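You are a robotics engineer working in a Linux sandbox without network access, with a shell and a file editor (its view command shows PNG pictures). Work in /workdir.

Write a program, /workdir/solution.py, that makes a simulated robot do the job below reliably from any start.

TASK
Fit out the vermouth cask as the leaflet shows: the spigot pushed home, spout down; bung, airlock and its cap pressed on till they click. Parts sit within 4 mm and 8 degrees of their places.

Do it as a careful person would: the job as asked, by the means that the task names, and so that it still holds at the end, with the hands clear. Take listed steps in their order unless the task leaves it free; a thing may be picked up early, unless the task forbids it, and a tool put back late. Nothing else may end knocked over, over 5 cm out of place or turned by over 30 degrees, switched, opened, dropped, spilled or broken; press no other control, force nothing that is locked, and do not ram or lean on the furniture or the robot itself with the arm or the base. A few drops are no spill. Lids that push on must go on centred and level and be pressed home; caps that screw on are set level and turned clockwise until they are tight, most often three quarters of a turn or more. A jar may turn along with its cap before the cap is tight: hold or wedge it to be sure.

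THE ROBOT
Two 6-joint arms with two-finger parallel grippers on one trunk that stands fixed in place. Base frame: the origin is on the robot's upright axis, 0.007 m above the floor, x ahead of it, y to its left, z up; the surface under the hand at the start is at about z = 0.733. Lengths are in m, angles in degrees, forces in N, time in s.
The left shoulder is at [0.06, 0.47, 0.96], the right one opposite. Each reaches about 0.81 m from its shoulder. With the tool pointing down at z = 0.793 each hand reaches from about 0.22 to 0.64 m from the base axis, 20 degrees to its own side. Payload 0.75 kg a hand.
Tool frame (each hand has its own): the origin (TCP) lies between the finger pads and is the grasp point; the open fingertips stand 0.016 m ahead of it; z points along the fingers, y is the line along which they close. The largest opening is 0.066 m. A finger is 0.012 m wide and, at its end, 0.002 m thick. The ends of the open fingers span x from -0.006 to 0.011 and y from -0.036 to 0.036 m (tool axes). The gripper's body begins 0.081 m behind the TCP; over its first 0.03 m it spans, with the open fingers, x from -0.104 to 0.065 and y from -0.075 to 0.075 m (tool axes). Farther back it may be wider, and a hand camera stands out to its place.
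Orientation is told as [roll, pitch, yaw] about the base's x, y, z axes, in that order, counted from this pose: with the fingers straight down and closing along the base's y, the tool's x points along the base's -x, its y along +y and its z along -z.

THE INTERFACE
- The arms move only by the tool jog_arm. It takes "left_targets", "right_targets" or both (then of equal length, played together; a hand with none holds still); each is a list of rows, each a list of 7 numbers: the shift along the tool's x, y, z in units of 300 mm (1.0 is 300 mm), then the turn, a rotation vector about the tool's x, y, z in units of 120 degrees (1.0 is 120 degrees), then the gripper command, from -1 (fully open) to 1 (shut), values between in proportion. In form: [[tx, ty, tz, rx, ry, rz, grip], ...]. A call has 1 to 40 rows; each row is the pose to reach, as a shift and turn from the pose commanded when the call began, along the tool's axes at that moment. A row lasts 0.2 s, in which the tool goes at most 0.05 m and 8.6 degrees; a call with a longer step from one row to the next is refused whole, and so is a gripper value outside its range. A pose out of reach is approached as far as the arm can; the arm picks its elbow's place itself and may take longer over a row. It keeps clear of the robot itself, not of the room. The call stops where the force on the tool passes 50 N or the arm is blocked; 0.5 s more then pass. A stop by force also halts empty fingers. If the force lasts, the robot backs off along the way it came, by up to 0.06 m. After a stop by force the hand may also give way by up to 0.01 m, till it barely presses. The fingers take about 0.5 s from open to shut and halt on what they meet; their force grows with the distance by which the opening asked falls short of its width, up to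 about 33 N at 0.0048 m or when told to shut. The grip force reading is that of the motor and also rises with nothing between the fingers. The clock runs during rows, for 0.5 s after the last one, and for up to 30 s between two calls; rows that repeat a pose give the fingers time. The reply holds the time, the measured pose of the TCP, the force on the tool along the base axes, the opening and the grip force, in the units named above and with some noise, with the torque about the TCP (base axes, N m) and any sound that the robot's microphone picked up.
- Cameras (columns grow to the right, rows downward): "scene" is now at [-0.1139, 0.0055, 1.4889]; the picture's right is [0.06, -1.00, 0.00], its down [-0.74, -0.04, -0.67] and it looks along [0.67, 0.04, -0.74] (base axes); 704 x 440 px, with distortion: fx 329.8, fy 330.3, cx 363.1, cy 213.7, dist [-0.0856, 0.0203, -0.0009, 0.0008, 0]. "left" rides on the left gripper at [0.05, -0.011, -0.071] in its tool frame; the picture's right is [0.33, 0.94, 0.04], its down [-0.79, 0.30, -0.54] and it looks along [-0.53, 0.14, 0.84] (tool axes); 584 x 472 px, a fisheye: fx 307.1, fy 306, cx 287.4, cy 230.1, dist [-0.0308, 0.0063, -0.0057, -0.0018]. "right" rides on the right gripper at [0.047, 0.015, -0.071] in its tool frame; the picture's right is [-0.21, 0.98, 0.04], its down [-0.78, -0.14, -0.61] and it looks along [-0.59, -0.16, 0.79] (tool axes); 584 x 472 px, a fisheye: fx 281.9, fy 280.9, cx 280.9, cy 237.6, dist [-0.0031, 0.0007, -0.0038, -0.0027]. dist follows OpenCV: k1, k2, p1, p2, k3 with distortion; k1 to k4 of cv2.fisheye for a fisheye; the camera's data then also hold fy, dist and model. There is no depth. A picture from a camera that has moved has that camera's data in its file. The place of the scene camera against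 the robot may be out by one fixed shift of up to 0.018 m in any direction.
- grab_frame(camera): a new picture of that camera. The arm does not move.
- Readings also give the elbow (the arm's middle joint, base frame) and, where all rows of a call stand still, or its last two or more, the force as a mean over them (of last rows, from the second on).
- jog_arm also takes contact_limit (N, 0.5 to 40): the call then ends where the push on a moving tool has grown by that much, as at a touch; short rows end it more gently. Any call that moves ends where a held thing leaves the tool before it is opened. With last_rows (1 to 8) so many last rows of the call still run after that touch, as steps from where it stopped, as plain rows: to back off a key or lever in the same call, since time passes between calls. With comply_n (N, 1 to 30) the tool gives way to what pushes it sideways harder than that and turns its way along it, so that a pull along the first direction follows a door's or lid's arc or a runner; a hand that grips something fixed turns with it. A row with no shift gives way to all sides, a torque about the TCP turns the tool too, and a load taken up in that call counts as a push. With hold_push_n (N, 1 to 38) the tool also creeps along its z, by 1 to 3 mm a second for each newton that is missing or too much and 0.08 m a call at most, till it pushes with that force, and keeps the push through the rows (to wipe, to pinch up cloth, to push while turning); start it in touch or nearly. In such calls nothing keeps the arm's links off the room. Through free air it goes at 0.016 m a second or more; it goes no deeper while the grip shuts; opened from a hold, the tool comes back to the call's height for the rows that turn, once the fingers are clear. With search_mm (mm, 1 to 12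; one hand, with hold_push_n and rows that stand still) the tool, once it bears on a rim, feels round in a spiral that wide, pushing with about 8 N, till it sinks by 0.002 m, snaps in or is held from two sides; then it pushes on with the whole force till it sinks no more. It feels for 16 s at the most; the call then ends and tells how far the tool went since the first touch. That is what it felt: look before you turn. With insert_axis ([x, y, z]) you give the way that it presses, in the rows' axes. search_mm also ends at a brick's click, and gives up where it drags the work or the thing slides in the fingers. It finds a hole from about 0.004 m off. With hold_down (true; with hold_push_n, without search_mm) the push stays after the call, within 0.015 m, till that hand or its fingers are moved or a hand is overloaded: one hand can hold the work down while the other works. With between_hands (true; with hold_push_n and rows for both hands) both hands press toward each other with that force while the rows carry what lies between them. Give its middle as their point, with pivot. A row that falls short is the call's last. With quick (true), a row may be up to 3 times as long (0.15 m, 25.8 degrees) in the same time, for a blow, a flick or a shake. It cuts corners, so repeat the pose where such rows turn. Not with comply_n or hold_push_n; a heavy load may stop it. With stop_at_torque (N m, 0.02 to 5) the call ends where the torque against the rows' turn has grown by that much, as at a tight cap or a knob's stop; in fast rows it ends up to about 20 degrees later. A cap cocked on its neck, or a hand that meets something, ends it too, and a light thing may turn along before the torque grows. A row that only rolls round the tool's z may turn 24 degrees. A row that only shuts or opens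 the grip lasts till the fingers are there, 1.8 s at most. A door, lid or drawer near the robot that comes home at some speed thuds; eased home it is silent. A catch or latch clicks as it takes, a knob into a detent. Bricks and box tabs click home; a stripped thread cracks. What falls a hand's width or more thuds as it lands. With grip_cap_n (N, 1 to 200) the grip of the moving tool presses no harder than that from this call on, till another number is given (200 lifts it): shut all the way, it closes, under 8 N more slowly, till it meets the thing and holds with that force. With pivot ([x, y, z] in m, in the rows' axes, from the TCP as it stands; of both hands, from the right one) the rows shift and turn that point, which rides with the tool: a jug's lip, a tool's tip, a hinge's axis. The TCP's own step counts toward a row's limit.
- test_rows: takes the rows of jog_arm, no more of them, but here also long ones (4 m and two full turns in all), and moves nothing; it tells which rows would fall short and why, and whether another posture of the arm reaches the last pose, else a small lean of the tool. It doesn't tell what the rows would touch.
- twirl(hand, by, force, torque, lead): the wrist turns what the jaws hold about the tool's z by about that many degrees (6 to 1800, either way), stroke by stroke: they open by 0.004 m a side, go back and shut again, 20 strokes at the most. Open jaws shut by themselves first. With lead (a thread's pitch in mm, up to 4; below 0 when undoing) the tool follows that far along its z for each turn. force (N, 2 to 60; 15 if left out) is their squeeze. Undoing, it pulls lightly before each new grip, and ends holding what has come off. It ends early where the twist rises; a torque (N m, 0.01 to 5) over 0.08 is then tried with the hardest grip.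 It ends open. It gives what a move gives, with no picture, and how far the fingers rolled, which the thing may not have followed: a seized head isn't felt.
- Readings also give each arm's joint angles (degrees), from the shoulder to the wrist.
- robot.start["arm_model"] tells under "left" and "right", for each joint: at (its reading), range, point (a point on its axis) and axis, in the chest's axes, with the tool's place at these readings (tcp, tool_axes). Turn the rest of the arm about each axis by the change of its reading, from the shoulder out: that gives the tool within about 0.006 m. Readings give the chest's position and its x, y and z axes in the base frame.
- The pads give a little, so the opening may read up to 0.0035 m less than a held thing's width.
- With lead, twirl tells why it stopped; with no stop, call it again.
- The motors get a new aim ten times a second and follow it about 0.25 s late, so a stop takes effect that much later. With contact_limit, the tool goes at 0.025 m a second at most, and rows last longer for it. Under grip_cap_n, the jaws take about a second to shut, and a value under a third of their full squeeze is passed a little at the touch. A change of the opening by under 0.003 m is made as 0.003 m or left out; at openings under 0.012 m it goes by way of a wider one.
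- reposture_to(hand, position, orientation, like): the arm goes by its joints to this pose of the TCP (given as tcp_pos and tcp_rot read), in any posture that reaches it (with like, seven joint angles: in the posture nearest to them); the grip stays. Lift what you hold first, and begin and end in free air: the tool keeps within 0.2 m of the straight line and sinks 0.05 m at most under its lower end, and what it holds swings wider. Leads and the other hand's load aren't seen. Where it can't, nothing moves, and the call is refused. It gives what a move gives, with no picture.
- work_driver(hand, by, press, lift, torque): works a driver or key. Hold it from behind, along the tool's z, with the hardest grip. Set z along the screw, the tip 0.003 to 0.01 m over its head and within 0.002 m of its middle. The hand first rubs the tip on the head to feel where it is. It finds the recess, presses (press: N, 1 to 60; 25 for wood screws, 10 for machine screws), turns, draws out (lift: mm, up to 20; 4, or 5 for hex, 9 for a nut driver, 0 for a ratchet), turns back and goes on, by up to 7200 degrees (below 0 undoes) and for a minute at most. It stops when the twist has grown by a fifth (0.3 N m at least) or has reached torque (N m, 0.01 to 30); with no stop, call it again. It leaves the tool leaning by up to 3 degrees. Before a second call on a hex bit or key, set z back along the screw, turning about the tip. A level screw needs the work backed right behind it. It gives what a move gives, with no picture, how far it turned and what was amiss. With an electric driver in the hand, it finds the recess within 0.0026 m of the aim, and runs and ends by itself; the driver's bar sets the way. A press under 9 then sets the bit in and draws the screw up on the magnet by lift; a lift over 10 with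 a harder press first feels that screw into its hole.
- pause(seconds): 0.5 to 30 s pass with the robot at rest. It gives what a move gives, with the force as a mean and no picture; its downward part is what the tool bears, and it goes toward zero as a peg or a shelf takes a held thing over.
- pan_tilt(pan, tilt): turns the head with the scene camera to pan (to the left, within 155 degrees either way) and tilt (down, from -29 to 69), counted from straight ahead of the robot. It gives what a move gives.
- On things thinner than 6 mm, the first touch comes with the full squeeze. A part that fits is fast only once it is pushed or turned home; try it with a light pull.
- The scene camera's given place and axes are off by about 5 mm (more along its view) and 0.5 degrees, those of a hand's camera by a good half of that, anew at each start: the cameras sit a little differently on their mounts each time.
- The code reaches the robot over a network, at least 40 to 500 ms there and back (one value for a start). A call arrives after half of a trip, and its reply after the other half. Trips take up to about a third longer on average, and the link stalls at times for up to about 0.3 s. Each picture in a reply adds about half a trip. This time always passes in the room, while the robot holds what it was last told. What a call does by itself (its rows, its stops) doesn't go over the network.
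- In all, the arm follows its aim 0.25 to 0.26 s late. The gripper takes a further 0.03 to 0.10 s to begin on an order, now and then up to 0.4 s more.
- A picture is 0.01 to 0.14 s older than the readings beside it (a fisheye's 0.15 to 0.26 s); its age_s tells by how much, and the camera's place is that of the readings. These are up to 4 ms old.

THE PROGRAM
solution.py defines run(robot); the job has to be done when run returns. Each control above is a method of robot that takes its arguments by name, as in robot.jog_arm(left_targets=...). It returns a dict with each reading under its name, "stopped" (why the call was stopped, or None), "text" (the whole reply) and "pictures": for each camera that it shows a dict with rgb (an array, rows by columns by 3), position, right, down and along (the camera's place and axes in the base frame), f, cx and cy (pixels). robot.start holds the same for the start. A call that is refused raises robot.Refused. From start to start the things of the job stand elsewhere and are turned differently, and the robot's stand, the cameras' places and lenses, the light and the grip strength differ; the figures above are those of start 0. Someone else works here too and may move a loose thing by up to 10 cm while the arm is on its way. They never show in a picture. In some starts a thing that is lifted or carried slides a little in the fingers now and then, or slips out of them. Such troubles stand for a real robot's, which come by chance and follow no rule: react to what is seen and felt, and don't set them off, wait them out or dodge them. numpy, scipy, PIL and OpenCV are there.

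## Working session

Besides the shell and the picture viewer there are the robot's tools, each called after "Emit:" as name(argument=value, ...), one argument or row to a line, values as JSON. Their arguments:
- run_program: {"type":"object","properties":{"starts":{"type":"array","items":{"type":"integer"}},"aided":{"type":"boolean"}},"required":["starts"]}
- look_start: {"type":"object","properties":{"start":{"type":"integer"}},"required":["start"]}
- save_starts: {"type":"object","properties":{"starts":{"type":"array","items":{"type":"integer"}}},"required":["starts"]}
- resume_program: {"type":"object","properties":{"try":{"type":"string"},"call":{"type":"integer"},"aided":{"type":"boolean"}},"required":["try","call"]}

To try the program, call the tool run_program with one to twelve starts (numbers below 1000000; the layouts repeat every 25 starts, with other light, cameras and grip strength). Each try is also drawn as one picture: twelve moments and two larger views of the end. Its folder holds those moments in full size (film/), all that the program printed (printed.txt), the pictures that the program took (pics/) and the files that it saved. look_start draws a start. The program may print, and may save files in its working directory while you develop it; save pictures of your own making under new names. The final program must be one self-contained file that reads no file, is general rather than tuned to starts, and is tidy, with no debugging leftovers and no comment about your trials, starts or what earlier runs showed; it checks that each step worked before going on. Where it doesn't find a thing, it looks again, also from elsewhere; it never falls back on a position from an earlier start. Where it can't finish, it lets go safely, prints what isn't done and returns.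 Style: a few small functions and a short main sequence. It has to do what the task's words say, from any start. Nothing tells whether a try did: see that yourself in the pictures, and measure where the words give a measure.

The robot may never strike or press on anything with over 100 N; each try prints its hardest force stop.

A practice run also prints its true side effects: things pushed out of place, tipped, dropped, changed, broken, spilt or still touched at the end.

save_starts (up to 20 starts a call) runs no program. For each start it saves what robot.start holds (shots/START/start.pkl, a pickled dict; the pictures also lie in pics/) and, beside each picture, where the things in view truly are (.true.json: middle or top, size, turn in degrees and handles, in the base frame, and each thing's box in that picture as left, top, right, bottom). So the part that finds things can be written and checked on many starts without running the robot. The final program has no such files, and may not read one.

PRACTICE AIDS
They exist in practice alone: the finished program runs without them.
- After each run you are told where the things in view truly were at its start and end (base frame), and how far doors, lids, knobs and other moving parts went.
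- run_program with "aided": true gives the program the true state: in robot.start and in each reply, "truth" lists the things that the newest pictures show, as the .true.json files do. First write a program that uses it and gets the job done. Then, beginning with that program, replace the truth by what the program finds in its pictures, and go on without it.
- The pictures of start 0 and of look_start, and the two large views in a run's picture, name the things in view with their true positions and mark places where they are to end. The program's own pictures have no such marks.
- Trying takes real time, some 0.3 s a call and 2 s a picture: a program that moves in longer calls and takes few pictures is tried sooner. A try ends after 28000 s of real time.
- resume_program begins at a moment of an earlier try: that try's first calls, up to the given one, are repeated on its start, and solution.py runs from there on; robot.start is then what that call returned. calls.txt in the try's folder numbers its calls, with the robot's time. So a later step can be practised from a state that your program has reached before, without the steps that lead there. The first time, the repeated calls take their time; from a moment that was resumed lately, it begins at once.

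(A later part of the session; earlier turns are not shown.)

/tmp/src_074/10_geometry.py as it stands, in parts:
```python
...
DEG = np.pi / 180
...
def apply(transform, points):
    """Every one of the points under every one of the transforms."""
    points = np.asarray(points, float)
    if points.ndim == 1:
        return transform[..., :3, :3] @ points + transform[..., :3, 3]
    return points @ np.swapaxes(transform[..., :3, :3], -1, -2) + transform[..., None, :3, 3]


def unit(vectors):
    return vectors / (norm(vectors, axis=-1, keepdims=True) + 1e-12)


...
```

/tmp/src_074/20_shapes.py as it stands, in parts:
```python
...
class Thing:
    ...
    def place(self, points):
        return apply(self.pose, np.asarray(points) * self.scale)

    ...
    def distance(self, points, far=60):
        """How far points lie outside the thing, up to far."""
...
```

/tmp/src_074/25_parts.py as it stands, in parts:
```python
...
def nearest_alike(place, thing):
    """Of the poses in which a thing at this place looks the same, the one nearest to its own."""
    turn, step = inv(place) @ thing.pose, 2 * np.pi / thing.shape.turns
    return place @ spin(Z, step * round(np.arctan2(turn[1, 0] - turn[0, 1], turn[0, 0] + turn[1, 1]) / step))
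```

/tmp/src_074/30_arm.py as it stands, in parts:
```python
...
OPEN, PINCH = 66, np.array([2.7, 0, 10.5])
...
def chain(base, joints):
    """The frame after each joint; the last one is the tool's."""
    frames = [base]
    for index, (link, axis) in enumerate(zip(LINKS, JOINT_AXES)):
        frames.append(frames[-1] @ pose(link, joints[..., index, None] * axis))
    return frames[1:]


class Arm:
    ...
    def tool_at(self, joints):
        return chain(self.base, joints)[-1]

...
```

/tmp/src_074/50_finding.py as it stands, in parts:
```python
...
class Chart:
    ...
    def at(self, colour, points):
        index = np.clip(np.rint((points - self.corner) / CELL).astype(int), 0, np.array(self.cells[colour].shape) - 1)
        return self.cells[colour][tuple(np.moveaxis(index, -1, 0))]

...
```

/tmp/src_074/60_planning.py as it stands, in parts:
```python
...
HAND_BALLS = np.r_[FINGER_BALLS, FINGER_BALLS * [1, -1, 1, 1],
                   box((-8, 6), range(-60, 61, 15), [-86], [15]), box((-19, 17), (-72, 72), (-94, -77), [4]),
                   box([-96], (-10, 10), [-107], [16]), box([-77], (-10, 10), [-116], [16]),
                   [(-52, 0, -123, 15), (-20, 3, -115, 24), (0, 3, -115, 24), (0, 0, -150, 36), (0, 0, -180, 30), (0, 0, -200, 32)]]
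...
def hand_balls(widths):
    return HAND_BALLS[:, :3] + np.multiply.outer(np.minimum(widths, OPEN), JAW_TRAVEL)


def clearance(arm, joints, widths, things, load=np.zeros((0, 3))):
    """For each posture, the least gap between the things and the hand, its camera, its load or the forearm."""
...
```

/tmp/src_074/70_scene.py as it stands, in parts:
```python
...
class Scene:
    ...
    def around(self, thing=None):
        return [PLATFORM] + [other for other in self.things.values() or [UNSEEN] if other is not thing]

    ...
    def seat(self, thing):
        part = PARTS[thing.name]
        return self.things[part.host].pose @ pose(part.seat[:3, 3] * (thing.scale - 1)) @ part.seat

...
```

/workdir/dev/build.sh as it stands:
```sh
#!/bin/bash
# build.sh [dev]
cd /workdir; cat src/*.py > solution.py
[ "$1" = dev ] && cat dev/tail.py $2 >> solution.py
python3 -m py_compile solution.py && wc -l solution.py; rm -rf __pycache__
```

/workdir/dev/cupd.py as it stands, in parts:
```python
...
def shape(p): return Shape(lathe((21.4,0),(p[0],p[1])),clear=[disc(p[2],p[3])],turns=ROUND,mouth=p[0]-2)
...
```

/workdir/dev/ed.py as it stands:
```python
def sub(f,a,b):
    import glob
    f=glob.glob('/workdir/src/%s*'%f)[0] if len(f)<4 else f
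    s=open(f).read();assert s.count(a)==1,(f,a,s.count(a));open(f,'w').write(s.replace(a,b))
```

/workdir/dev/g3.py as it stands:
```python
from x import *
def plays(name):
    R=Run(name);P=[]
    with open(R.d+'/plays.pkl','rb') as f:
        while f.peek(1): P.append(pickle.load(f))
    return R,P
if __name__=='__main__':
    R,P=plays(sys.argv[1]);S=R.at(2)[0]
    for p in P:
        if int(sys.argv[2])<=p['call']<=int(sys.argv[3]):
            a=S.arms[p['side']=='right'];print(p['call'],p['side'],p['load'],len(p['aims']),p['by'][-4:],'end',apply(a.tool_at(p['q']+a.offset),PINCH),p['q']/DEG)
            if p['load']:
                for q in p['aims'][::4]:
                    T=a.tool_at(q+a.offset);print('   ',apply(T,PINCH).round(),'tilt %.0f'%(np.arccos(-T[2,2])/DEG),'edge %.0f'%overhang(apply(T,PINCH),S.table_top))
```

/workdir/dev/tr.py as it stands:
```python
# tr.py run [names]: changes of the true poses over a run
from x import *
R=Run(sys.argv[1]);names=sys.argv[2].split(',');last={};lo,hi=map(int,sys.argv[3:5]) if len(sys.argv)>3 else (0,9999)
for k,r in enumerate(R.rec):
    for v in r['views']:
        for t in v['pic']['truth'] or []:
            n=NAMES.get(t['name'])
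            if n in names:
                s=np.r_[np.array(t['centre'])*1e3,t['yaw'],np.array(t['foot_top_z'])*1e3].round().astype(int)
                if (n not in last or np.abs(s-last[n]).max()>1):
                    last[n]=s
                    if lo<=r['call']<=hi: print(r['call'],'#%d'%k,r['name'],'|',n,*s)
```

Emit:
run_program(
  starts=[2000,2001,2003,2004,2005,2006,2007,2008,2009,2011,2013,2014],
  aided=true,
)

```text
start 2000: the program ran to its end; ended at 1115 s after 498 calls; force stops 0; side effects: none; picture: runs/074_start2000/film.png
truly, at the start (base frame, m): vermouth cask middle [0.46, -0.038, 0.827], turned -94.0 degrees; wooden spigot middle [0.64, 0.277, 0.746], turned -50.0 degrees; spigot handle middle [0.407, 0.121, 0.752], turned -90.0 degrees; copper drip cup middle [0.357, 0.243, 0.746], turned 59.0 degrees; airlock float middle [0.561, -0.212, 0.758], turned -90.0 degrees; bored bung middle [0.272, -0.377, 0.746], turned -157.0 degrees; airlock body middle [0.308, -0.155, 0.752], turned 87.0 degrees; airlock cap middle [0.28, -0.238, 0.746], turned 161.0 degrees; fittings block middle [0.46, -0.346, 0.744], turned -83.0 degrees
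truly, at the end (base frame, m): vermouth cask middle [0.462, -0.041, 0.827], turned -94.0 degrees; wooden spigot middle [0.396, -0.037, 0.801], turned -94.0 degrees; spigot handle middle [0.362, -0.034, 0.822], turned -94.0 degrees; copper drip cup middle [0.361, -0.034, 0.757], turned 170.0 degrees; airlock float middle [0.504, -0.041, 0.969], turned -122.0 degrees; bored bung middle [0.505, -0.044, 0.922], turned 110.0 degrees; airlock body middle [0.505, -0.044, 0.951], turned 65.0 degrees; airlock cap middle [0.505, -0.044, 0.988], turned 72.0 degrees; fittings block middle [0.46, -0.346, 0.744], turned -83.0 degrees
Looking again, because the handle is not where it should be
Looking again, because the airlock is not where it should be
All parts are fitted.
cupL > spiL > spiL spiR hanL > ! _ ! hanL > bunR > airR ! airR > floR > capR > hanR | fitted 7 | real 2133 cpu 309

start 2001: the program ran to its end; ended at 805 s after 366 calls; force stops 0; side effects: none; picture: runs/074_start2001/film.png
truly, at the start (base frame, m): vermouth cask middle [0.392, 0.012, 0.834], turned -103.0 degrees; wooden spigot middle [0.399, 0.3, 0.753], turned -18.0 degrees; spigot handle middle [0.342, 0.23, 0.761], turned 36.0 degrees; copper drip cup middle [0.218, -0.342, 0.754], turned -88.0 degrees; airlock float middle [0.239, -0.222, 0.766], turned 152.0 degrees; bored bung middle [0.237, -0.063, 0.754], turned 136.0 degrees; airlock body middle [0.514, -0.171, 0.76], turned -89.0 degrees; airlock cap middle [0.502, 0.188, 0.754], turned 28.0 degrees; tap rest middle [0.437, 0.237, 0.761], turned -99.0 degrees; fittings block middle [0.406, -0.249, 0.78], turned -88.0 degrees; leaflet middle [0.657, 0.129, 0.87], turned -100.0 degrees
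truly, at the end (base frame, m): vermouth cask middle [0.393, 0.01, 0.834], turned -102.0 degrees; wooden spigot middle [0.329, 0.024, 0.809], turned -102.0 degrees; spigot handle middle [0.296, 0.029, 0.83], turned 77.0 degrees; copper drip cup middle [0.297, 0.031, 0.766], turned 38.0 degrees; airlock float middle [0.437, 0.003, 0.975], turned 54.0 degrees; bored bung middle [0.435, 0.0, 0.928], turned 47.0 degrees; airlock body middle [0.435, 0.0, 0.957], turned -95.0 degrees; airlock cap middle [0.435, 0.0, 0.993], turned 63.0 degrees; fittings block middle [0.406, -0.249, 0.78], turned -88.0 degrees; tap rest middle [0.437, 0.237, 0.761], turned -99.0 degrees
Looking again, because the way is out of reach
All parts are fitted.
cupR > spiL > hanL > bunR > airR > floR > capL > hanL ! hanL hanL | fitted 7 | real 1786 cpu 234

start 2003: the program ran to its end; ended at 679 s after 322 calls; force stops 0; side effects: none; picture: runs/074_start2003/film.png
truly, at the start (base frame, m): vermouth cask middle [0.459, 0.181, 0.828], turned -109.0 degrees; wooden spigot middle [0.425, 0.368, 0.746], turned 53.0 degrees; spigot handle middle [0.256, -0.026, 0.753], turned 122.0 degrees; copper drip cup middle [0.605, 0.344, 0.746], turned -3.0 degrees; airlock float middle [0.366, 0.026, 0.758], turned 120.0 degrees; bored bung middle [0.447, -0.264, 0.746], turned 168.0 degrees; airlock body middle [0.48, 0.03, 0.752], turned 131.0 degrees; airlock cap middle [0.347, -0.155, 0.746], turned 153.0 degrees; fittings block middle [0.496, -0.154, 0.744], turned -65.0 degrees; tap rest middle [0.525, 0.323, 0.753], turned -100.0 degrees
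truly, at the end (base frame, m): vermouth cask middle [0.459, 0.181, 0.828], turned -109.0 degrees; wooden spigot middle [0.397, 0.203, 0.801], turned -109.0 degrees; spigot handle middle [0.363, 0.215, 0.823], turned 72.0 degrees; copper drip cup middle [0.365, 0.214, 0.758], turned -6.0 degrees; airlock float middle [0.498, 0.168, 0.971], turned 115.0 degrees; bored bung middle [0.501, 0.167, 0.924], turned 41.0 degrees; airlock body middle [0.501, 0.167, 0.952], turned -162.0 degrees; airlock cap middle [0.501, 0.167, 0.99], turned -133.0 degrees; tap rest middle [0.525, 0.323, 0.753], turned -100.0 degrees
All parts are fitted.
cupL > spiL > spiL hanL > hanL bunR _ bunL > airR > floL > capL > hanL | fitted 7 | real 1695 cpu 219

start 2004: the program ran to its end; ended at 710 s after 350 calls; force stops 1, the hardest at 50 N; side effects: none; picture: runs/074_start2004/film.png
truly, at the start (base frame, m): vermouth cask middle [0.332, 0.129, 0.832], turned -103.0 degrees; wooden spigot middle [0.262, 0.387, 0.752], turned -177.0 degrees; spigot handle middle [0.593, -0.083, 0.758], turned 102.0 degrees; copper drip cup middle [0.314, -0.15, 0.752], turned -25.0 degrees; airlock float middle [0.263, -0.045, 0.764], turned -17.0 degrees; bored bung middle [0.473, -0.242, 0.752], turned -54.0 degrees; airlock body middle [0.324, -0.266, 0.757], turned 21.0 degrees; airlock cap middle [0.22, 0.311, 0.752], turned -38.0 degrees; fittings block middle [0.477, -0.091, 0.75], turned -52.0 degrees; tap rest middle [0.338, 0.299, 0.759], turned -136.0 degrees
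truly, at the end (base frame, m): vermouth cask middle [0.333, 0.129, 0.832], turned -103.0 degrees; wooden spigot middle [0.269, 0.144, 0.806], turned -103.0 degrees; spigot handle middle [0.235, 0.152, 0.828], turned 76.0 degrees; copper drip cup middle [0.237, 0.153, 0.763], turned 7.0 degrees; airlock float middle [0.372, 0.118, 0.974], turned 10.0 degrees; bored bung middle [0.375, 0.119, 0.927], turned -89.0 degrees; airlock body middle [0.375, 0.119, 0.956], turned -112.0 degrees; airlock cap middle [0.375, 0.119, 0.993], turned 148.0 degrees; tap rest middle [0.338, 0.299, 0.759], turned -136.0 degrees; leaflet middle [0.601, 0.286, 0.868], turned -81.0 degrees
All parts are fitted.
cupR _ cupL > spiL > spiL hanR > hanL hanL bunR > ! airR > floL > capL > hanL | fitted 7 | real 1686 cpu 213

start 2005: the program ran to its end; ended at 601 s after 297 calls; force stops 0; side effects: none; picture: runs/074_start2005/film.png
truly, at the start (base frame, m): vermouth cask middle [0.341, 0.093, 0.843], turned -81.0 degrees; wooden spigot middle [0.385, 0.257, 0.762], turned 15.0 degrees; spigot handle middle [0.557, -0.067, 0.769], turned 95.0 degrees; copper drip cup middle [0.235, 0.371, 0.762], turned 175.0 degrees; airlock float middle [0.299, -0.025, 0.774], turned -168.0 degrees; bored bung middle [0.445, -0.213, 0.762], turned -86.0 degrees; airlock body middle [0.227, -0.156, 0.768], turned 104.0 degrees; airlock cap middle [0.374, -0.153, 0.762], turned 26.0 degrees; fittings block middle [0.483, -0.092, 0.76], turned -81.0 degrees; tap rest middle [0.385, 0.371, 0.769], turned -56.0 degrees; leaflet middle [0.553, 0.363, 0.878], turned -81.0 degrees
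truly, at the end (base frame, m): vermouth cask middle [0.341, 0.093, 0.843], turned -81.0 degrees; wooden spigot middle [0.276, 0.082, 0.817], turned -81.0 degrees; spigot handle middle [0.243, 0.077, 0.838], turned 100.0 degrees; copper drip cup middle [0.243, 0.076, 0.774], turned 22.0 degrees; tap rest middle [0.385, 0.371, 0.769], turned -56.0 degrees; leaflet middle [0.553, 0.363, 0.878], turned -81.0 degrees
All parts are fitted.
cupL > spiL > spiL hanR > bunR > airR > floL > capL > hanL | fitted 7 | real 1570 cpu 207

start 2006: the program ran to its end; ended at 920 s after 428 calls; force stops 0; side effects: none; picture: runs/074_start2006/film.png
truly, at the start (base frame, m): vermouth cask middle [0.379, 0.101, 0.836], turned -87.0 degrees; wooden spigot middle [0.451, 0.387, 0.746], turned 77.0 degrees; spigot handle middle [0.271, -0.229, 0.754], turned 108.0 degrees; copper drip cup middle [0.327, -0.047, 0.746], turned 138.0 degrees; airlock float middle [0.569, -0.174, 0.759], turned -72.0 degrees; bored bung middle [0.535, -0.108, 0.746], turned -137.0 degrees; airlock body middle [0.427, -0.255, 0.757], turned -128.0 degrees; airlock cap middle [0.315, 0.241, 0.746], turned 0.0 degrees; fittings block middle [0.441, -0.144, 0.744], turned -85.0 degrees
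truly, at the end (base frame, m): vermouth cask middle [0.374, 0.144, 0.836], turned -88.0 degrees; wooden spigot middle [0.301, 0.14, 0.807], turned -87.0 degrees; spigot handle middle [0.263, 0.14, 0.831], turned -88.0 degrees; copper drip cup middle [0.265, 0.14, 0.759], turned -161.0 degrees; airlock float middle [0.425, 0.148, 0.993], turned -79.0 degrees; bored bung middle [0.422, 0.146, 0.941], turned 164.0 degrees; airlock body middle [0.422, 0.146, 0.973], turned -75.0 degrees; airlock cap middle [0.422, 0.146, 1.014], turned 73.0 degrees; tap rest middle [0.366, 0.382, 0.754], turned -69.0 degrees
Looking again, because the cask is not where it was
All parts are fitted.
cupL > ! _ casL cupL > spiL > spiL hanR > bunR > airR > floR > capL > hanL | fitted 6 | real 2004 cpu 271

start 2007: the program ran to its end; ended at 586 s after 276 calls; force stops 0; side effects: none; picture: runs/074_start2007/film.png
truly, at the start (base frame, m): vermouth cask middle [0.347, 0.111, 0.834], turned -98.0 degrees; wooden spigot middle [0.293, 0.343, 0.744], turned 70.0 degrees; spigot handle middle [0.38, -0.244, 0.751], turned 113.0 degrees; copper drip cup middle [0.253, 0.361, 0.744], turned -137.0 degrees; airlock float middle [0.344, -0.281, 0.757], turned 62.0 degrees; bored bung middle [0.227, -0.215, 0.744], turned -169.0 degrees; airlock body middle [0.42, -0.023, 0.75], turned -42.0 degrees; airlock cap middle [0.321, -0.148, 0.744], turned 80.0 degrees; fittings block middle [0.456, -0.173, 0.742], turned -91.0 degrees
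truly, at the end (base frame, m): vermouth cask middle [0.347, 0.112, 0.834], turned -98.0 degrees; wooden spigot middle [0.275, 0.122, 0.805], turned -98.0 degrees; spigot handle middle [0.237, 0.128, 0.829], turned -97.0 degrees; copper drip cup middle [0.238, 0.128, 0.757], turned 89.0 degrees; airlock float middle [0.394, 0.101, 0.992], turned 33.0 degrees; bored bung middle [0.395, 0.104, 0.94], turned 54.0 degrees; airlock body middle [0.395, 0.104, 0.972], turned -106.0 degrees; airlock cap middle [0.395, 0.104, 1.013], turned 76.0 degrees; tap rest middle [0.446, 0.333, 0.752], turned -57.0 degrees
All parts are fitted.
cupL > spiL > spiL hanR > bunR > airR > floR > capL > hanL | fitted 7 | real 1595 cpu 209

start 2008: the program ran to its end; ended at 944 s after 432 calls; force stops 0; side effects: none; picture: runs/074_start2008/film.png
truly, at the start (base frame, m): vermouth cask middle [0.405, 0.203, 0.84], turned -91.0 degrees; wooden spigot middle [0.506, 0.491, 0.749], turned -38.0 degrees; spigot handle middle [0.289, -0.095, 0.756], turned -59.0 degrees; copper drip cup middle [0.325, 0.411, 0.749], turned -138.0 degrees; airlock float middle [0.371, 0.069, 0.762], turned -144.0 degrees; bored bung middle [0.431, -0.207, 0.749], turned 3.0 degrees; airlock body middle [0.593, 0.025, 0.755], turned 49.0 degrees; airlock cap middle [0.366, -0.214, 0.749], turned -87.0 degrees; tap rest middle [0.418, 0.379, 0.757], turned -136.0 degrees; fittings block middle [0.497, -0.112, 0.747], turned -45.0 degrees; leaflet middle [0.687, 0.3, 0.866], turned -85.0 degrees
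truly, at the end (base frame, m): vermouth cask middle [0.405, 0.203, 0.84], turned -91.0 degrees; wooden spigot middle [0.331, 0.204, 0.811], turned -91.0 degrees; spigot handle middle [0.292, 0.205, 0.835], turned -90.0 degrees; copper drip cup middle [0.292, 0.206, 0.762], turned 98.0 degrees; airlock float middle [0.452, 0.205, 1.001], turned 149.0 degrees; bored bung middle [0.454, 0.202, 0.948], turned -16.0 degrees; airlock body middle [0.454, 0.202, 0.98], turned 169.0 degrees; airlock cap middle [0.454, 0.202, 1.022], turned 94.0 degrees; tap rest middle [0.418, 0.379, 0.757], turned -136.0 degrees
Looking again, because the cap is not where it should be
All parts are fitted.
cupL > spiL > spiL hanL > bunR _ bunL > airR _ airL > floL > floL capR ! capR _ capL > hanL | fitted 7 | real 2021 cpu 332

start 2009: the program ran to its end; ended at 625 s after 296 calls; force stops 0; side effects: none; picture: runs/074_start2009/film.png
truly, at the start (base frame, m): vermouth cask middle [0.44, 0.154, 0.836], turned -105.0 degrees; wooden spigot middle [0.54, 0.285, 0.754], turned -119.0 degrees; spigot handle middle [0.249, -0.203, 0.757], turned -159.0 degrees; copper drip cup middle [0.333, 0.412, 0.75], turned -108.0 degrees; airlock float middle [0.337, -0.005, 0.763], turned 57.0 degrees; bored bung middle [0.395, 0.008, 0.75], turned -102.0 degrees; airlock body middle [0.236, -0.066, 0.756], turned 121.0 degrees; airlock cap middle [0.547, 0.011, 0.75], turned -51.0 degrees; fittings block middle [0.494, -0.175, 0.748], turned -121.0 degrees; tap rest middle [0.495, 0.318, 0.758], turned -107.0 degrees
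truly, at the end (base frame, m): vermouth cask middle [0.439, 0.154, 0.836], turned -105.0 degrees; wooden spigot middle [0.372, 0.172, 0.808], turned -105.0 degrees; spigot handle middle [0.337, 0.182, 0.831], turned 76.0 degrees; copper drip cup middle [0.338, 0.182, 0.762], turned 98.0 degrees; airlock float middle [0.481, 0.14, 0.987], turned 100.0 degrees; bored bung middle [0.484, 0.142, 0.937], turned -123.0 degrees; airlock body middle [0.484, 0.142, 0.967], turned 94.0 degrees; airlock cap middle [0.484, 0.142, 1.006], turned 102.0 degrees; tap rest middle [0.494, 0.317, 0.758], turned -108.0 degrees
All parts are fitted.
cupL > spiL > hanR > bunL > airL > floL > capR _ capL > hanL | fitted 7 | real 1570 cpu 223

start 2011: the program ran to its end; ended at 1226 s after 490 calls; force stops 0; side effects: none; picture: runs/074_start2011/film.png
truly, at the start (base frame, m): vermouth cask middle [0.394, 0.13, 0.833], turned -70.0 degrees; wooden spigot middle [0.418, 0.273, 0.75], turned -147.0 degrees; spigot handle middle [0.474, -0.044, 0.757], turned 176.0 degrees; copper drip cup middle [0.237, 0.408, 0.75], turned 155.0 degrees; airlock float middle [0.363, -0.057, 0.762], turned 43.0 degrees; bored bung middle [0.61, -0.171, 0.75], turned 125.0 degrees; airlock cap middle [0.406, -0.211, 0.75], turned -89.0 degrees; tap rest middle [0.311, 0.349, 0.757], turned -99.0 degrees; leaflet middle [0.524, 0.431, 0.873], turned -58.0 degrees; fittings block middle [0.586, -0.045, 0.748], turned -71.0 degrees
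truly, at the end (base frame, m): vermouth cask middle [0.397, 0.123, 0.833], turned -71.0 degrees; wooden spigot middle [0.333, 0.102, 0.806], turned -71.0 degrees; spigot handle middle [0.299, 0.09, 0.828], turned 108.0 degrees; copper drip cup middle [0.3, 0.09, 0.762], turned 35.0 degrees; airlock float middle [0.442, 0.141, 0.98], turned 69.0 degrees; bored bung middle [0.44, 0.138, 0.932], turned 121.0 degrees; airlock body middle [0.44, 0.138, 0.961], turned 74.0 degrees; airlock cap middle [0.44, 0.138, 1.0], turned -100.0 degrees; tap rest middle [0.311, 0.349, 0.757], turned -99.0 degrees; leaflet middle [0.524, 0.431, 0.873], turned -58.0 degrees
Looking again, because the spigot is not where it should be
Looking again, because the way is out of reach
All parts are fitted.
casL airL _ casL cupL > spiL ! spiL > spiL spiL hanR > bunR > airL > floL > capR > ! hanL | fitted 6 | real 2199 cpu 332

start 2013: the program ran to its end; ended at 928 s after 434 calls; force stops 0; side effects: none; picture: runs/074_start2013/film.png
truly, at the start (base frame, m): vermouth cask middle [0.426, 0.184, 0.838], turned -95.0 degrees; wooden spigot middle [0.493, 0.351, 0.75], turned 80.0 degrees; spigot handle middle [0.559, -0.174, 0.757], turned 12.0 degrees; copper drip cup middle [0.25, 0.43, 0.75], turned -131.0 degrees; airlock float middle [0.614, 0.116, 0.763], turned -139.0 degrees; bored bung middle [0.441, 0.012, 0.75], turned -49.0 degrees; airlock body middle [0.452, -0.067, 0.756], turned 125.0 degrees; airlock cap middle [0.33, 0.02, 0.75], turned 37.0 degrees; fittings block middle [0.559, -0.051, 0.748], turned -78.0 degrees
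truly, at the end (base frame, m): vermouth cask middle [0.409, 0.136, 0.838], turned -106.0 degrees; wooden spigot middle [0.34, 0.156, 0.81], turned -106.0 degrees; spigot handle middle [0.304, 0.166, 0.833], turned 75.0 degrees; copper drip cup middle [0.304, 0.167, 0.763], turned 54.0 degrees; airlock float middle [0.457, 0.125, 0.994], turned -137.0 degrees; bored bung middle [0.455, 0.123, 0.942], turned -139.0 degrees; airlock body middle [0.455, 0.123, 0.973], turned -116.0 degrees; airlock cap middle [0.455, 0.123, 1.014], turned -22.0 degrees; tap rest middle [0.444, 0.432, 0.758], turned -85.0 degrees
Looking again, because the left arm fell short
All parts are fitted.
casL floL ! casL floL _ casL cupL > spiL > spiL hanR > bunL > airR > floL > capL > hanL | fitted 7 | real 1998 cpu 305

start 2014: the program ran to its end; ended at 1336 s after 616 calls; force stops 0; side effects: none; picture: runs/074_start2014/film.png
truly, at the start (base frame, m): vermouth cask middle [0.347, 0.046, 0.837], turned 180.0 degrees; wooden spigot middle [0.366, 0.335, 0.764], turned -120.0 degrees; spigot handle middle [0.32, -0.237, 0.763], turned 3.0 degrees; copper drip cup middle [0.273, 0.309, 0.756], turned 9.0 degrees; airlock float middle [0.613, -0.064, 0.768], turned -93.0 degrees; bored bung middle [0.203, -0.276, 0.756], turned -91.0 degrees; airlock body middle [0.498, -0.016, 0.762], turned -50.0 degrees; airlock cap middle [0.295, -0.307, 0.756], turned -60.0 degrees; fittings block middle [0.419, -0.267, 0.782], turned -151.0 degrees; tap rest middle [0.486, 0.225, 0.763], turned -90.0 degrees; leaflet middle [0.684, 0.194, 0.873], turned -99.0 degrees
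truly, at the end (base frame, m): vermouth cask middle [0.348, 0.045, 0.837], turned 179.0 degrees; wooden spigot middle [0.348, 0.111, 0.811], turned 179.0 degrees; spigot handle middle [0.349, 0.146, 0.832], turned 1.0 degrees; copper drip cup middle [0.347, 0.144, 0.768], turned 165.0 degrees; airlock float middle [0.347, 0.004, 0.98], turned -49.0 degrees; bored bung middle [0.347, 0.001, 0.933], turned 105.0 degrees; airlock body middle [0.347, 0.001, 0.961], turned -103.0 degrees; airlock cap middle [0.347, 0.001, 0.999], turned 101.0 degrees; fittings block middle [0.419, -0.267, 0.782], turned -151.0 degrees; tap rest middle [0.486, 0.225, 0.763], turned -90.0 degrees
Looking again, because the left hand missed the handle
Looking again, because the left arm fell short
All parts are fitted.
cupL > spiL _ spiL > spiL spiL hanR _ hanL ! hanR _ hanR _ hanL > ! _ hanR _ hanL > bunR > airR > floR > capR > hanL hanL | fitted 7 | real 2382 cpu 395
```

```bash
cd /workdir; cp /tmp/solution_072.py solution.py; head -30 runs/074_start2013/log.txt | cut -c1-200; for n in 2001 2011; do echo; grep -B7 -A2 SETBACK runs/074_start$n/log.txt | tail -10 | cut -c1-200; done
```

```text
[61 122s] survey#0
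[61 122s]   cask [0.81] [-0.  -0.1  0.  -0.   0.  -0. ]
[61 122s] STOCK#1 cask [431. 179. 839.] z1.00; leaflet [665. 375. 863.] z1.00; table [500.   0. 713.] z1.00; block [562. -57. 749.] z1.00; rest [452. 428. 758.] z1.00; cup [258. 427. 749.] z1.00; spig
[61 122s] VISIT#2 cask left cost 0.5 tilt 10 h 199 w 39.7 at [479. 174. 738.] q [ -36.   17.   91.   -9.   68. -117.]
[68 165s]   cask [0.83] [-0.3  0.5 -0.1  0.  -0.  -0. ]
[68 165s]   watch#3 cask table [0.83, 0.83] [-0.3  0.6 -0.4  0.  -0.  -0. ]
[70 169s]   settle 1 [-0.8  0.1  0.2  0.   0.1 -0.3] F [ 3.5 -0.9  6. ]
[71 171s]   width 39.2
[74 178s]   push 2 F [13.5 -2.1 -3.2] [407.3 188.2 735.9] w 39.2
[79 186s]   cask [0.82] [ 0.6 -3.   0.9 -1.  -0.3  0. ]
[79 186s] VISIT#4 float left cost 2.2 tilt 30 h 25 w 26.0 at [619. 109. 736.] q [ -27.   60.   46.  -22.   51. -133.]
[84 204s] SETBACK the left arm fell short ['visit', 'travel', 'move', 'follow'] [42.3, 66.1]
[144 327s] survey#5
[144 327s]   cask [0.8] [-0.  -0.1 -0.1 -0.   0.  -0. ]
[144 327s] STOCK#6 cask [423. 125. 839.] z1.00; missing []
[144 327s] VISIT#7 cask left cost 0.7 tilt 20 h 199 w 39.7 at [469. 111. 738.] q [ -37.   19.   89.  -20.   66. -103.]
[151 371s]   cask [0.83] [-0.4  0.5 -0.1  0.  -0.   0. ]
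[151 371s]   watch#8 cask table [0.83, 0.83] [-0.4  0.5 -0.1  0.  -0.  -0. ]
[153 374s]   settle 1 [ 0.2  0.4  0.4 -0.1 -0.1 -0.2] F [ 3.8 -1.7  5.6]
[154 376s]   width 39.2
[157 385s]   push 2 F [10.9 -0.4 -4.3] [396.8 140.5 736.9] w 39.2
[158 386s]   push 4 F [15.6 -1.6 -0.4] [392.1 140.1 736.9] w 39.2
[163 393s]   cask [0.84] [ 0.2 -1.8  0.3 -0.5  0.   0.1]
[163 393s] VISIT#9 float left cost 2.1 tilt 30 h 25 w 26.0 at [620. 109. 736.] q [-30.  57.  51. -13.  44.  26.]
[168 413s]   cask [0.0] [ 0. -0. -0.  0.  0.  0.]
[168 413s]   watch#10 float table [0.6, 0.6] [-1.2 -0.3  1.3  0.   0.2  0.5]
[171 418s]   settle 2 [-0.8  0.3 -1.  -0.2 -0.2 -0. ] F [ 24.  -13.3  -7.1]
[172 420s]   width 24.8
[173 422s] SET_DOWN#11 float left cost 1.4 tilt 30 h 25 w 26.0 at [340. 305. 738.] q [-12.  18. 127. -43.  47. 129.]
[177 430s]   watch#12 float hand [0.55, 0.61] [ 0.2 -0.3  0.4  0.1  0.5 -0.1]

[259 546s]   push 12 F [ 11.1 -12.   15.4] [-0.1  0.5  1.3  0.  -0.3 -0.1] w 28.7
[260 547s]   push 0 F [-2.4  1.2 -2.4] [-0.4  0.3  1.4  0.  -0.2 -0.2] w 28.7
[264 553s]   cask [0.86] [-0.1  0.4  0.   0.   0.  -0.1]
[264 553s] VISIT#52 handle left cost 1.1 tilt 2 h 29 w 31.6 at [295.  30. 812.] q [-61.  34.  81.  -1.  63. 133.]
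[271 575s]   cask [0.67] [-0.2 -0.7  0.1 -0.  -0.  -0.2]
[271 575s]   watch#53 spigot seat [0.56, 0.57, 0.4] [ -0.4   0.4   1.5   1.3  -0.  -40.5] misfit [ -2.1   0.3   1.9   1.2  -1.  -38.2]
[271 575s]   watch#54 handle seat [0.71, 0.74, 0.68] [ 0.  -0.2  0.2  0.4 -0.4 -4.2] misfit [ 0.4  0.7  0.  -0.1  0.1 -4.5]
[271 575s] SETBACK the way is out of reach ['correct', 'take', 'line', 'solve'] [48.7, 25.1]
[333 706s] survey#55
[333 706s]   cask [0.81] [-0.2 -0.1  0.1 -0.   0.1 -0. ]

[407 1010s]   watch#70 cap hand [0.71, 0.71] [-0.2  1.7  0.2  0.4  0.6  0.1] misfit [ 3.2 -0.1 23.3  0.5  0.  -0.3]
[409 1013s]   cask [0.0] [ 0. -0.  0. -0.  0. -0.]
[409 1013s]   watch#71 cap hand [0.71, 0.72] [ 0.1  0.1  0.1 -0.1 -0.1  0. ] misfit [ 0.6  0.1 13.4 -0.1 -0.2 -0.1]
[410 1015s]   settle 1 [-0.3  0.6 -0.1 -0.  -0.3  0.1] F [ 7.5 11.4  4.7]
[412 1019s]    TEXT jog_arm ['heard: snap']
[412 1019s]   push 8 F [1.8 3.3 5.9] [0.1 1.5 0.1 0.2 0.1 0.2] w 29.9
[413 1019s]   cask [0.62] [-0.3 -0.5  0.1  0.   0.  -0.1]
[413 1019s] SETBACK the way is out of reach ['insert', 'push_home', 'line', 'solve'] [24.4, 29.9]
[479 1167s] survey#72
[479 1167s]   cask [0.74] [-0.   0.   0.2  0.  -0.   0. ]
```

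```bash
cd /workdir/dev; cat > /tmp/e1.py <<'E'
from ed import sub
sub('80',"""    if thing.snapped:
        thing.pose = scene.seat(thing)""","""    if thing.snapped:
        thing.pose = nearest_alike(scene.seat(thing), thing)""")
E
PYTHONPATH=. python /tmp/e1.py
python tr.py 074_2013 cask 3 6 | cut -c1-200 | head; cat > g9.py <<'E'
from g3 import *
R,P=plays(sys.argv[1]);S=R.at(int(sys.argv[2]))[0];S2=R.at(int(sys.argv[3]))[0]
for p in P:
    if int(sys.argv[4])<=p['call']<=int(sys.argv[5]):
        a=S.arms[p['side']=='right'];print(p['call'],p['side'],p['load'],len(p['aims']),p['by'][-4:],'end',apply(a.tool_at(p['q']+a.offset),PINCH),p['q']/DEG,'aim',p['aims'][-1]/DEG,'F',p['F'])
        J=np.r_[p['aims'][::3],[p['q']]]+a.offset
        for s in (S,S2): print('   ',clearance(a,J,42,[s.things['cask']]).round())
E
python g9.py 074_2013 4 6 80 90; grep -B12 -A3 "fell short" ../runs/074_start2014/log.txt | cut -c1-200; grep -B8 "missed" ../runs/074_start2014/log.txt | cut -c1-200
```

```text
80 left None 1 ['bring_out', 'carry', 'visit', 'set_grip'] end [407.9 194.1 981.2] [ -34.4   14.2   85.4   -6.3   78.7 -118.2] aim [ -34.4   12.3   84.5   -6.2   78.8 -118.3] F [-1.9  0.5 -8.1]
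    [34. 34.]
    [34. 34.]
83 left None 20 ['visit', 'travel', 'move', 'follow'] end [628.3 139.9 832.3] [ -24.6   52.    55.7  -22.4   49.2 -131.3] aim [ -26.3   51.2   56.7  -22.7   49.1 -129.7] F [30.5 -4.7  7.1]
    [34. 34. 34. 34. 28. 20. 13. 20.]
    [ 34.  34.  34.  20.  -6. -11. -16. -11.]
87 left None 35 ['clear_hands', 'hover', 'move', 'follow'] end [ 256.8  420.7 1060.1] [-14.5 -29.1 116.    2.2  95.3 -14.9] aim [-14.4 -30.  116.    2.2  95.  -14.9] F [ 9.6 -1.   7.2]
    [24. 27. 32. 34. 34. 34. 34. 34. 34. 34. 34. 34. 34.]
    [-3.  2. 20. 34. 34. 34. 34. 34. 34. 34. 34. 34. 34.]
89 left None 10 ['survey', 'hover', 'move', 'follow'] end [ 231.6  308.2 1050.4] [-39.  -13.8 106.5  -3.1 102.6 -10.5] aim [-39.2 -13.6 105.7  -3.3 102.8 -10.4] F [-6.9  7.1 -6.8]
    [34. 34. 34. 34. 34.]
    [34. 34. 34. 34. 34.]
90 left None 1 ['run', 'take_stock', 'survey', 'set_grip'] end [ 231.5  308.  1050.4] [-38.9 -13.8 106.6  -3.1 102.6 -10.3] aim [-39.2 -13.6 105.7  -3.3 102.8 -10.4] F [-6.8  6.1 -5.8]
    [34. 34.]
    [34. 34.]
[296 694s]   settle 1 [-0.1 -0.3  0.2 -0.   0.1  0.3] F [-1.3 -1.4  4.5]
[297 696s]   width 31.4
[298 697s] SET_DOWN#45 handle right cost 2.3 tilt 20 h 30 w 32.0 at [565. -55. 744.] q [  41.   59.   43.   -6.   59. -163.]
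[304 716s]   watch#46 handle hand [0.63, 0.64] [ 0.7 -0.8  0.4  0.1  0.  -0. ]
[306 720s]   settle 2 [ 0.4  0.8 -0.5 -0.1  0.1  0.1] F [14.5 14.2 -6.5]
[311 726s]   watch#47 handle table [0.67, 0.68] [ 1.2 -0.5 -2.3  0.1 -0.4 -0. ]
[311 726s] VISIT#48 handle left cost 6.3 tilt 50 h 31 w 7.8 at [565. -55. 744.] q [-41.  64.  45. -37.  29.  48.]
[320 751s]   cask [0.0] [ 0.  0.  0.  0.  0. -0.]
[320 751s]   watch#49 handle table [0.66, 0.66] [-0.6 -0.2 -0.5  0.  -0.  -0.5]
[322 754s]   settle 1 [ 0.6  0.6  0.3  0.1  0.1 -0. ] F [-20.2  16.7   7.6]
[323 756s]   width 7.3
[324 757s] INSERT#50 handle left cost 4.3 tilt 50 h 31 w 7.8 at [355. 148. 815.] q [ -67.   16.  121. -107.  -46.   57.]
[328 766s] SETBACK the left arm fell short ['insert', 'travel', 'move', 'follow'] [7.3, 49.3]
[328 766s] SET_DOWN#51 handle left cost 6.3 tilt 50 h 31 w 7.8 at [565. -55. 744.] q [-41.  64.  45. -37.  29.  48.]
[332 773s]   watch#52 handle hand [0.21, 0.61] [5.5 1.2 5.2 0.3 3.2 0.1]
[336 778s]   settle 4 [ 2.4 -0.1  0.4 -0.1  0.3 -0.1] F [-17.5  12.4   7.4]
[202 478s]    TEXT jog_arm ['the left forearm leant on something, up to 10 N']
[203 479s]    TEXT jog_arm ['the left forearm leant on something, up to 6 N']
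[204 480s]    TEXT jog_arm ['the left forearm leant on something, up to 6 N']
[205 481s]    TEXT jog_arm ['the left forearm leant on something, up to 6 N']
[205 481s]   settle 4 [-6.7 -0.4 -4.3  0.1 -0.8 -0.3] F [-18.   23.4   9. ]
[206 484s]    TEXT jog_arm ['the left forearm leant on something, up to 6 N']
[207 485s]    TEXT jog_arm ['the left forearm leant on something, up to 4 N']
[208 488s]    TEXT jog_arm ['the left forearm leant on something, up to 7 N']
[208 488s] SETBACK the left hand missed the handle ['assemble', 'fit_parts', 'carry', 'take'] [64.7, 24.4]
```

```bash
cd /workdir/dev; grep -c "leant" ../runs/*/log.txt | grep -v ":0"; cat ../runs/0[3-7]*/log.txt | grep TEXT | sed 's/^[^ ]* [^ ]* *TEXT //; s/[0-9]\+/N/g' | cut -c1-150 | sort | uniq -c | sort -rn | head -20;  awk -F'[][ ]' '$2>=180 && $2<=202' ../runs/074_start2014/log.txt | cut -c1-200; grep "VISIT\|INSERT\|SET_DOWN" ../runs/074_start2014/log.txt | grep handle | cut -c1-150
```

```text
../runs/074_start2014/log.txt:7
    460 jog_arm ['heard: snap']
     17 jog_arm ['stopped in row N (left hand): the force on the tool passed its limit at N N (the readings are from after the stop); the commanded pose is no
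      9 jog_arm ['heard: snap', 'stopped in row N (right hand): the force on the tool passed its limit at N N (the readings are from after the stop); the comm
      7 jog_arm ['the left forearm leant on something, up to N N']
      5 jog_arm ['stopped in row N (right hand): the force on the tool passed its limit at N N (the readings are from after the stop); the commanded pose is n
      2 jog_arm ['stopped in row N (right hand): the held thing left the tool; the commanded pose is now the measured one']
      2 jog_arm ['stopped in row N (left hand): the held thing left the tool; the commanded pose is now the measured one']
      1 reposture_to ['stopped (left hand): the held thing left the tool; the commanded pose is now the measured one']
      1 reposture_to ['heard: thud']
      1 jog_arm ['heard: thud, thud', 'stopped in row N (right hand): the held thing left the tool; the commanded pose is now the measured one']
      1 jog_arm ['heard: thud']
      1 jog_arm ['heard: thud', 'stopped in row N (right hand): the held thing left the tool; the commanded pose is now the measured one']
      1 jog_arm ['heard: snap', 'stopped in row N (left hand): the force on the tool passed its limit at N N (the readings are from after the stop); the comma
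[180 432s]   width 7.3
[181 433s] SET_DOWN#31 handle right cost 3.6 tilt 24 h 37 w 7.8 at [565. -55. 744.] q [ 37.  55.  49.   9.  53. -23.]
[185 442s]   watch#32 handle hand [0.58, 0.59] [-0.1 -0.6  0.1  0.  -0.2 -0. ]
[187 445s]   settle 2 [ 1.1  0.1 -0.1 -0.2  0.3 -0. ] F [ 1.6  1.1 -6.5]
[192 452s]   watch#33 handle table [0.69, 0.68] [-0.2 -0.7  0.2  0.2  0.1  0.7]
[192 452s] VISIT#34 handle left cost 7.1 tilt 46 h 31 w 32.0 at [564. -57. 744.] q [-50.  64.  43.  24.  31. -33.]
[200 474s]   cask [0.0] [ 0.  0.  0.  0. -0. -0.]
[200 474s]   watch#35 handle table [0.7, 0.68] [-0.   0.7 -1.1  0.  -0.   0.3]
[202 478s]    TEXT jog_arm ['the left forearm leant on something, up to 10 N']
[169 386s] VISIT#29 handle right cost 3.2 tilt 24 h 37 w 7.8 at [ 328. -234.  744.] q [ 52.  10. 132. -42.  28.  85.]
[181 433s] SET_DOWN#31 handle right cost 3.6 tilt 24 h 37 w 7.8 at [565. -55. 744.] q [ 37.  55.  49.   9.  53. -23.]
[192 452s] VISIT#34 handle left cost 7.1 tilt 46 h 31 w 32.0 at [564. -57. 744.] q [-50.  64.  43.  24.  31. -33.]
[270 609s] VISIT#38 handle right cost 3.4 tilt 20 h 31 w 7.8 at [565. -57. 743.] q [ 38.  60.  39.   7.  62. -21.]
[279 655s] SET_DOWN#40 handle right cost 2.2 tilt 20 h 31 w 7.8 at [ 550. -325.  744.] q [ 20.  30.  96. -14.  36.  33.]
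[289 671s] VISIT#43 handle right cost 0.7 tilt 20 h 30 w 32.0 at [ 550. -324.  744.] q [ 9. 38. 82. 23. 58. 89.]
[298 697s] SET_DOWN#45 handle right cost 2.3 tilt 20 h 30 w 32.0 at [565. -55. 744.] q [  41.   59.   43.   -6.   59. -163.]
[311 726s] VISIT#48 handle left cost 6.3 tilt 50 h 31 w 7.8 at [565. -55. 744.] q [-41.  64.  45. -37.  29.  48.]
[324 757s] INSERT#50 handle left cost 4.3 tilt 50 h 31 w 7.8 at [355. 148. 815.] q [ -67.   16.  121. -107.  -46.   57.]
[328 766s] SET_DOWN#51 handle left cost 6.3 tilt 50 h 31 w 7.8 at [565. -55. 744.] q [-41.  64.  45. -37.  29.  48.]
[403 909s] VISIT#56 handle right cost 2.4 tilt 20 h 30 w 32.0 at [565. -56. 743.] q [  41.   58.   43.   -7.   59. -162.]
[416 965s] SET_DOWN#58 handle right cost 2.4 tilt 20 h 30 w 32.0 at [565. -55. 744.] q [  41.   59.   43.   -6.   59. -163.]
[428 980s] VISIT#61 handle left cost 8.0 tilt 50 h 31 w 7.8 at [564. -54. 744.] q [-41.  63.  46. -38.  29.  49.]
[441 1022s] INSERT#63 handle left cost 5.8 tilt 50 h 31 w 7.8 at [355. 148. 815.] q [ -67.   16.  121. -107.  -46.   57.]
[587 1266s] VISIT#101 handle left cost 1.2 tilt 12 h 30 w 32.0 at [354. 148. 813.] q [ -43.   20.  106.  -12.   46. -126.]
[595 1287s] VISIT#104 handle left cost 2.5 tilt 2 h 30 w 32.0 at [355. 149. 816.] q [-49.  24.  98.   2.  57.  41.]
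```

```bash
cd /workdir/dev; cat > g10.py <<'E'
from g3 import *
R,P=plays(sys.argv[1]);S=R.at(int(sys.argv[2]))[0]
def report(a,q,w):
    fr=chain(a.base,q);out=[]
    for nm,F,B in(('fore',fr[2],np.array([[0,0,z,34] for z in range(0,301,10)],float)),('hand',fr[5],np.c_[hand_balls(w),HAND_BALLS[:,3]]),('cam',fr[5],np.array([[*apply(a.mount,-11*Z),14]])),('upper',fr[1],np.array([[0,0,z,34] for z in range(100,301,20)],float))):
        for t in S.around(a.load):
            C=apply(F,B[:,:3]);d=t.distance(C,90)-B[:,3];i=d.argmin()
            if d[i]<14:
                n=-unit(t.distance(C[i]+np.eye(3),90)-t.distance(C[i][None],90))
                out.append('%s-%s %.1f ball %s dir %s'%(nm,t.name,d[i],B[i].round(),(n@(fr[3] if nm=='fore' else F)[:3,:3]).round(1)))
    return out
for p in P:
    if int(sys.argv[3])<=p['call']<=int(sys.argv[4]):
        a=S.arms[p['side']=='right'];print(p['call'],p['side'],p['load'],len(p['aims']),p['by'][-4:],'end',apply(a.tool_at(p['q']+a.offset),PINCH),p['q']/DEG,'aim',p['aims'][-1]/DEG,'F',p['F'])
        print('    ',report(a,p['q']+a.offset,float(sys.argv[5])))
        if len(sys.argv)>6:
            for q in p['aims'][::3]: print('       ',(q/DEG).round(),report(a,q+a.offset,float(sys.argv[5])))
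E
python g10.py 074_2014 35 199 203 48; python g10.py 074_2014 50 326 328 7.3 all
```

```text
199 left None 31 ['visit', 'travel', 'move', 'follow'] end [535.9 -38.8 806.8] [-51.   55.6  58.9  33.1  25.8 -43.3] aim [-51.1  54.9  59.   33.6  24.8 -43.7] F [-5.1  7.9  5.4]
     ['hand-cask 3.4 ball [ 17. -72. -94.   4.] dir [ 0.9 -0.4 -0.4]', 'cam-cask 11.2 ball [ 54. -15. -75.  14.] dir [ 0.5 -0.5 -0.7]']
201 left None 2 ['carry', 'take', 'line', 'follow'] end [546.2 -45.7 789.9] [-50.6  60.2  53.   30.9  26.6 -40.8] aim [-50.4  59.8  52.   30.7  26.9 -40.4] F [-15.   19.2   5.3]
     ['fore-cask 7.0 ball [  0.   0. 290.  34.] dir [ 0.5 -0.9 -0. ]', 'hand-cask 4.1 ball [   0.    0. -150.   36.] dir [ 0.8 -0.5 -0.3]']
202 left None 3 ['take', 'settle', 'line', 'follow'] end [563.9 -56.3 782.3] [-50.   66.5  42.2  26.9  29.7 -36.2] aim [-49.8  66.9  41.   26.2  30.1 -35.2] F [-17.7  22.3   8.5]
     ['fore-cask 4.9 ball [  0.   0. 260.  34.] dir [ 0.6 -0.8 -0.1]', 'hand-cask 11.3 ball [   0.    0. -200.   32.] dir [ 0.9 -0.4 -0.1]', 'hand-handle 7.8 ball [  2. -25.  16.   1.] dir [-0.  1. -0.]']
203 left None 1 ['take', 'settle', 'line', 'follow'] end [563.9 -56.3 782.3] [-50.   66.5  42.2  26.9  29.7 -36.2] aim [-49.8  66.9  41.   26.2  30.1 -35.2] F [-18.1  23.1   8.7]
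     ['fore-cask 4.9 ball [  0.   0. 260.  34.] dir [ 0.6 -0.8 -0.1]', 'hand-cask 11.3 ball [   0.    0. -200.   32.] dir [ 0.9 -0.4 -0.1]', 'hand-handle 7.8 ball [  2. -25.  16.   1.] dir [-0.  1. -0.]']
327 left handle 26 ['insert', 'travel', 'move', 'follow'] end [440.1 113.4 871.5] [-55.2  23.1 112.7 -84.4 -28.6  55.2] aim [ -67.1   15.4  119.9 -106.5  -44.2   57.6] F [-8.6 18.5 14.7]
     ['hand-cask -3.0 ball [ 17. -72. -77.   4.] dir [ 0.7 -0.1  0.7]']
        [-41.  62.  43. -38.  32.  49.] []
        [-42.  60.  44. -38.  31.  50.] []
        [-43.  55.  51. -45.  24.  52.] []
        [-48.  39.  73. -64.   5.  57.] []
        [-53.  26.  90. -80. -11.  62.] []
        [-57.  15. 106. -94. -25.  65.] []
        [ -60.    9.  116. -103.  -35.   66.] []
        [ -64.   10.  122. -108.  -43.   63.] []
        [ -66.   14.  120. -107.  -44.   59.] []
```

```bash
cd /workdir/dev; cat > g11.py <<'E'
from g3 import *
R,P=plays('074_2014');S=R.at(50)[0];a=S.arms[0]
load=apply(a.grasp,a.load.shape.corners[::3]*a.load.scale)
for p in P:
    if p['load']=='handle' and p['side']=='left' and 'insert' in p['by'] and 'travel' in p['by']:
        print(p['call'],len(p['aims']),p['q']/DEG)
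        for q in p['aims'][::2]:
            T=a.tool_at(q+a.offset);print('   ',(q/DEG).round(),apply(T,PINCH).round(),[int(clearance(a,(q+a.offset)[None],7.3,[S.things[n]],load)[0]) for n in('cask','leaflet')])
print(S.things['cask'].place([(0,0,195),(-93,0,172)]))
E
python g11.py; sed -n 324,330p ../runs/074_start2014/calls.txt;  sed -n 441,446p ../runs/074_start2014/calls.txt
```

```text
327 26 [-55.2  23.1 112.7 -84.4 -28.6  55.2]
    [-41.  62.  43. -38.  32.  49.] [571. -60. 835.] [34, 33]
    [-41.  61.  43. -38.  32.  49.] [572. -62. 852.] [34, 34]
    [-42.  60.  45. -39.  30.  50.] [568. -65. 859.] [34, 34]
    [-43.  55.  51. -45.  24.  52.] [558. -73. 888.] [34, 34]
    [-47.  43.  67. -59.  10.  56.] [532. -69. 944.] [34, 34]
    [-50.  35.  78. -69.   0.  59.] [511. -47. 969.] [34, 34]
    [-53.  26.  90. -80. -11.  62.] [486.  -7. 980.] [27, 34]
    [-55.  18. 101. -90. -21.  64.] [456.  44. 976.] [34, 34]
    [-58.  13. 110. -98. -29.  66.] [426.  93. 963.] [34, 34]
    [ -60.    9.  116. -103.  -35.   66.] [401. 130. 949.] [30, 34]
    [ -63.    7.  122. -108.  -42.   65.] [372. 163. 927.] [34, 34]
    [ -65.   11.  122. -108.  -44.   62.] [362. 160. 900.] [34, 34]
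    [ -66.   14.  120. -107.  -44.   59.] [358. 150. 889.] [23, 34]
444 29 [ -66.9   15.4  120.5 -106.9  -43.9   57.7]
    [-41.  62.  45. -40.  32.  53.] [568. -58. 835.] [34, 33]
    [-41.  60.  45. -40.  31.  53.] [569. -59. 847.] [34, 34]
    [-42.  59.  46. -41.  30.  53.] [567. -64. 858.] [34, 34]
    [-43.  56.  50. -46.  26.  55.] [559. -75. 884.] [34, 34]
    [-47.  47.  60. -57.  14.  58.] [537. -90. 945.] [34, 34]
    [-50.  41.  67. -66.   5.  61.] [519. -87. 983.] [34, 34]
    [-53.  33.  76. -76.  -5.  64.] [ 496.  -68. 1014.] [34, 34]
    [-57.  25.  86. -86. -17.  68.] [ 469.  -34. 1029.] [34, 34]
    [-60.  18.  95. -96. -27.  70.] [ 439.   10. 1027.] [34, 34]
    [ -63.   12.  103. -104.  -36.   72.] [ 409.   56. 1014.] [34, 34]
    [ -65.    8.  109. -109.  -42.   73.] [384.  93. 996.] [34, 34]
    [ -67.    6.  116. -113.  -47.   70.] [358. 136. 964.] [34, 34]
    [ -68.   10.  119. -112.  -47.   66.] [353. 147. 923.] [33, 34]
    [ -67.   13.  120. -109.  -45.   61.] [355. 150. 899.] [24, 34]
    [ -67.   15.  121. -106.  -44.   58.] [356. 150. 879.] [23, 34]
[[354.1   4.1 930. ]
 [354.4  92.7 908. ]]
324 757.3 s jog_arm
325 758.2 s reposture_to
326 761.5 s jog_arm
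327 764.9 s jog_arm
328 765.7 s reposture_to
329 766.5 s reposture_to
330 769.8 s jog_arm
441 1021.9 s jog_arm
442 1022.7 s reposture_to
443 1026.8 s jog_arm
444 1030.4 s jog_arm
445 1030.5 s grab_frame
446 1033.2 s jog_arm
```

```bash
cd /workdir/dev; grep "fell short" ../runs/0[3-7]*/log.txt | cut -c9-150; cat > /tmp/p.py <<'E'
def run(robot):
    print(robot.start['text'])
E
cp /tmp/p.py ../solution.py
```

```text
036_start313/log.txt:[700 1588s] SETBACK the left arm fell short ['bring_out', 'slide_cask', 'line', 'follow'] [8.1, 66.0]
046_start736/log.txt:[88 195s] SETBACK the left arm fell short ['visit', 'travel', 'move', 'follow'] [52.2, 65.9]
067_start949/log.txt:[284 650s] SETBACK the left arm fell short ['press', 'let_go', 'line', 'follow'] [26.5, 51.8]
067_start949/log.txt:[386 910s] SETBACK the left arm fell short ['press', 'let_go', 'line', 'follow'] [26.5, 65.9]
074_start2013/log.txt:[84 204s] SETBACK the left arm fell short ['visit', 'travel', 'move', 'follow'] [42.3, 66.1]
074_start2014/log.txt:[328 766s] SETBACK the left arm fell short ['insert', 'travel', 'move', 'follow'] [7.3, 49.3]
```

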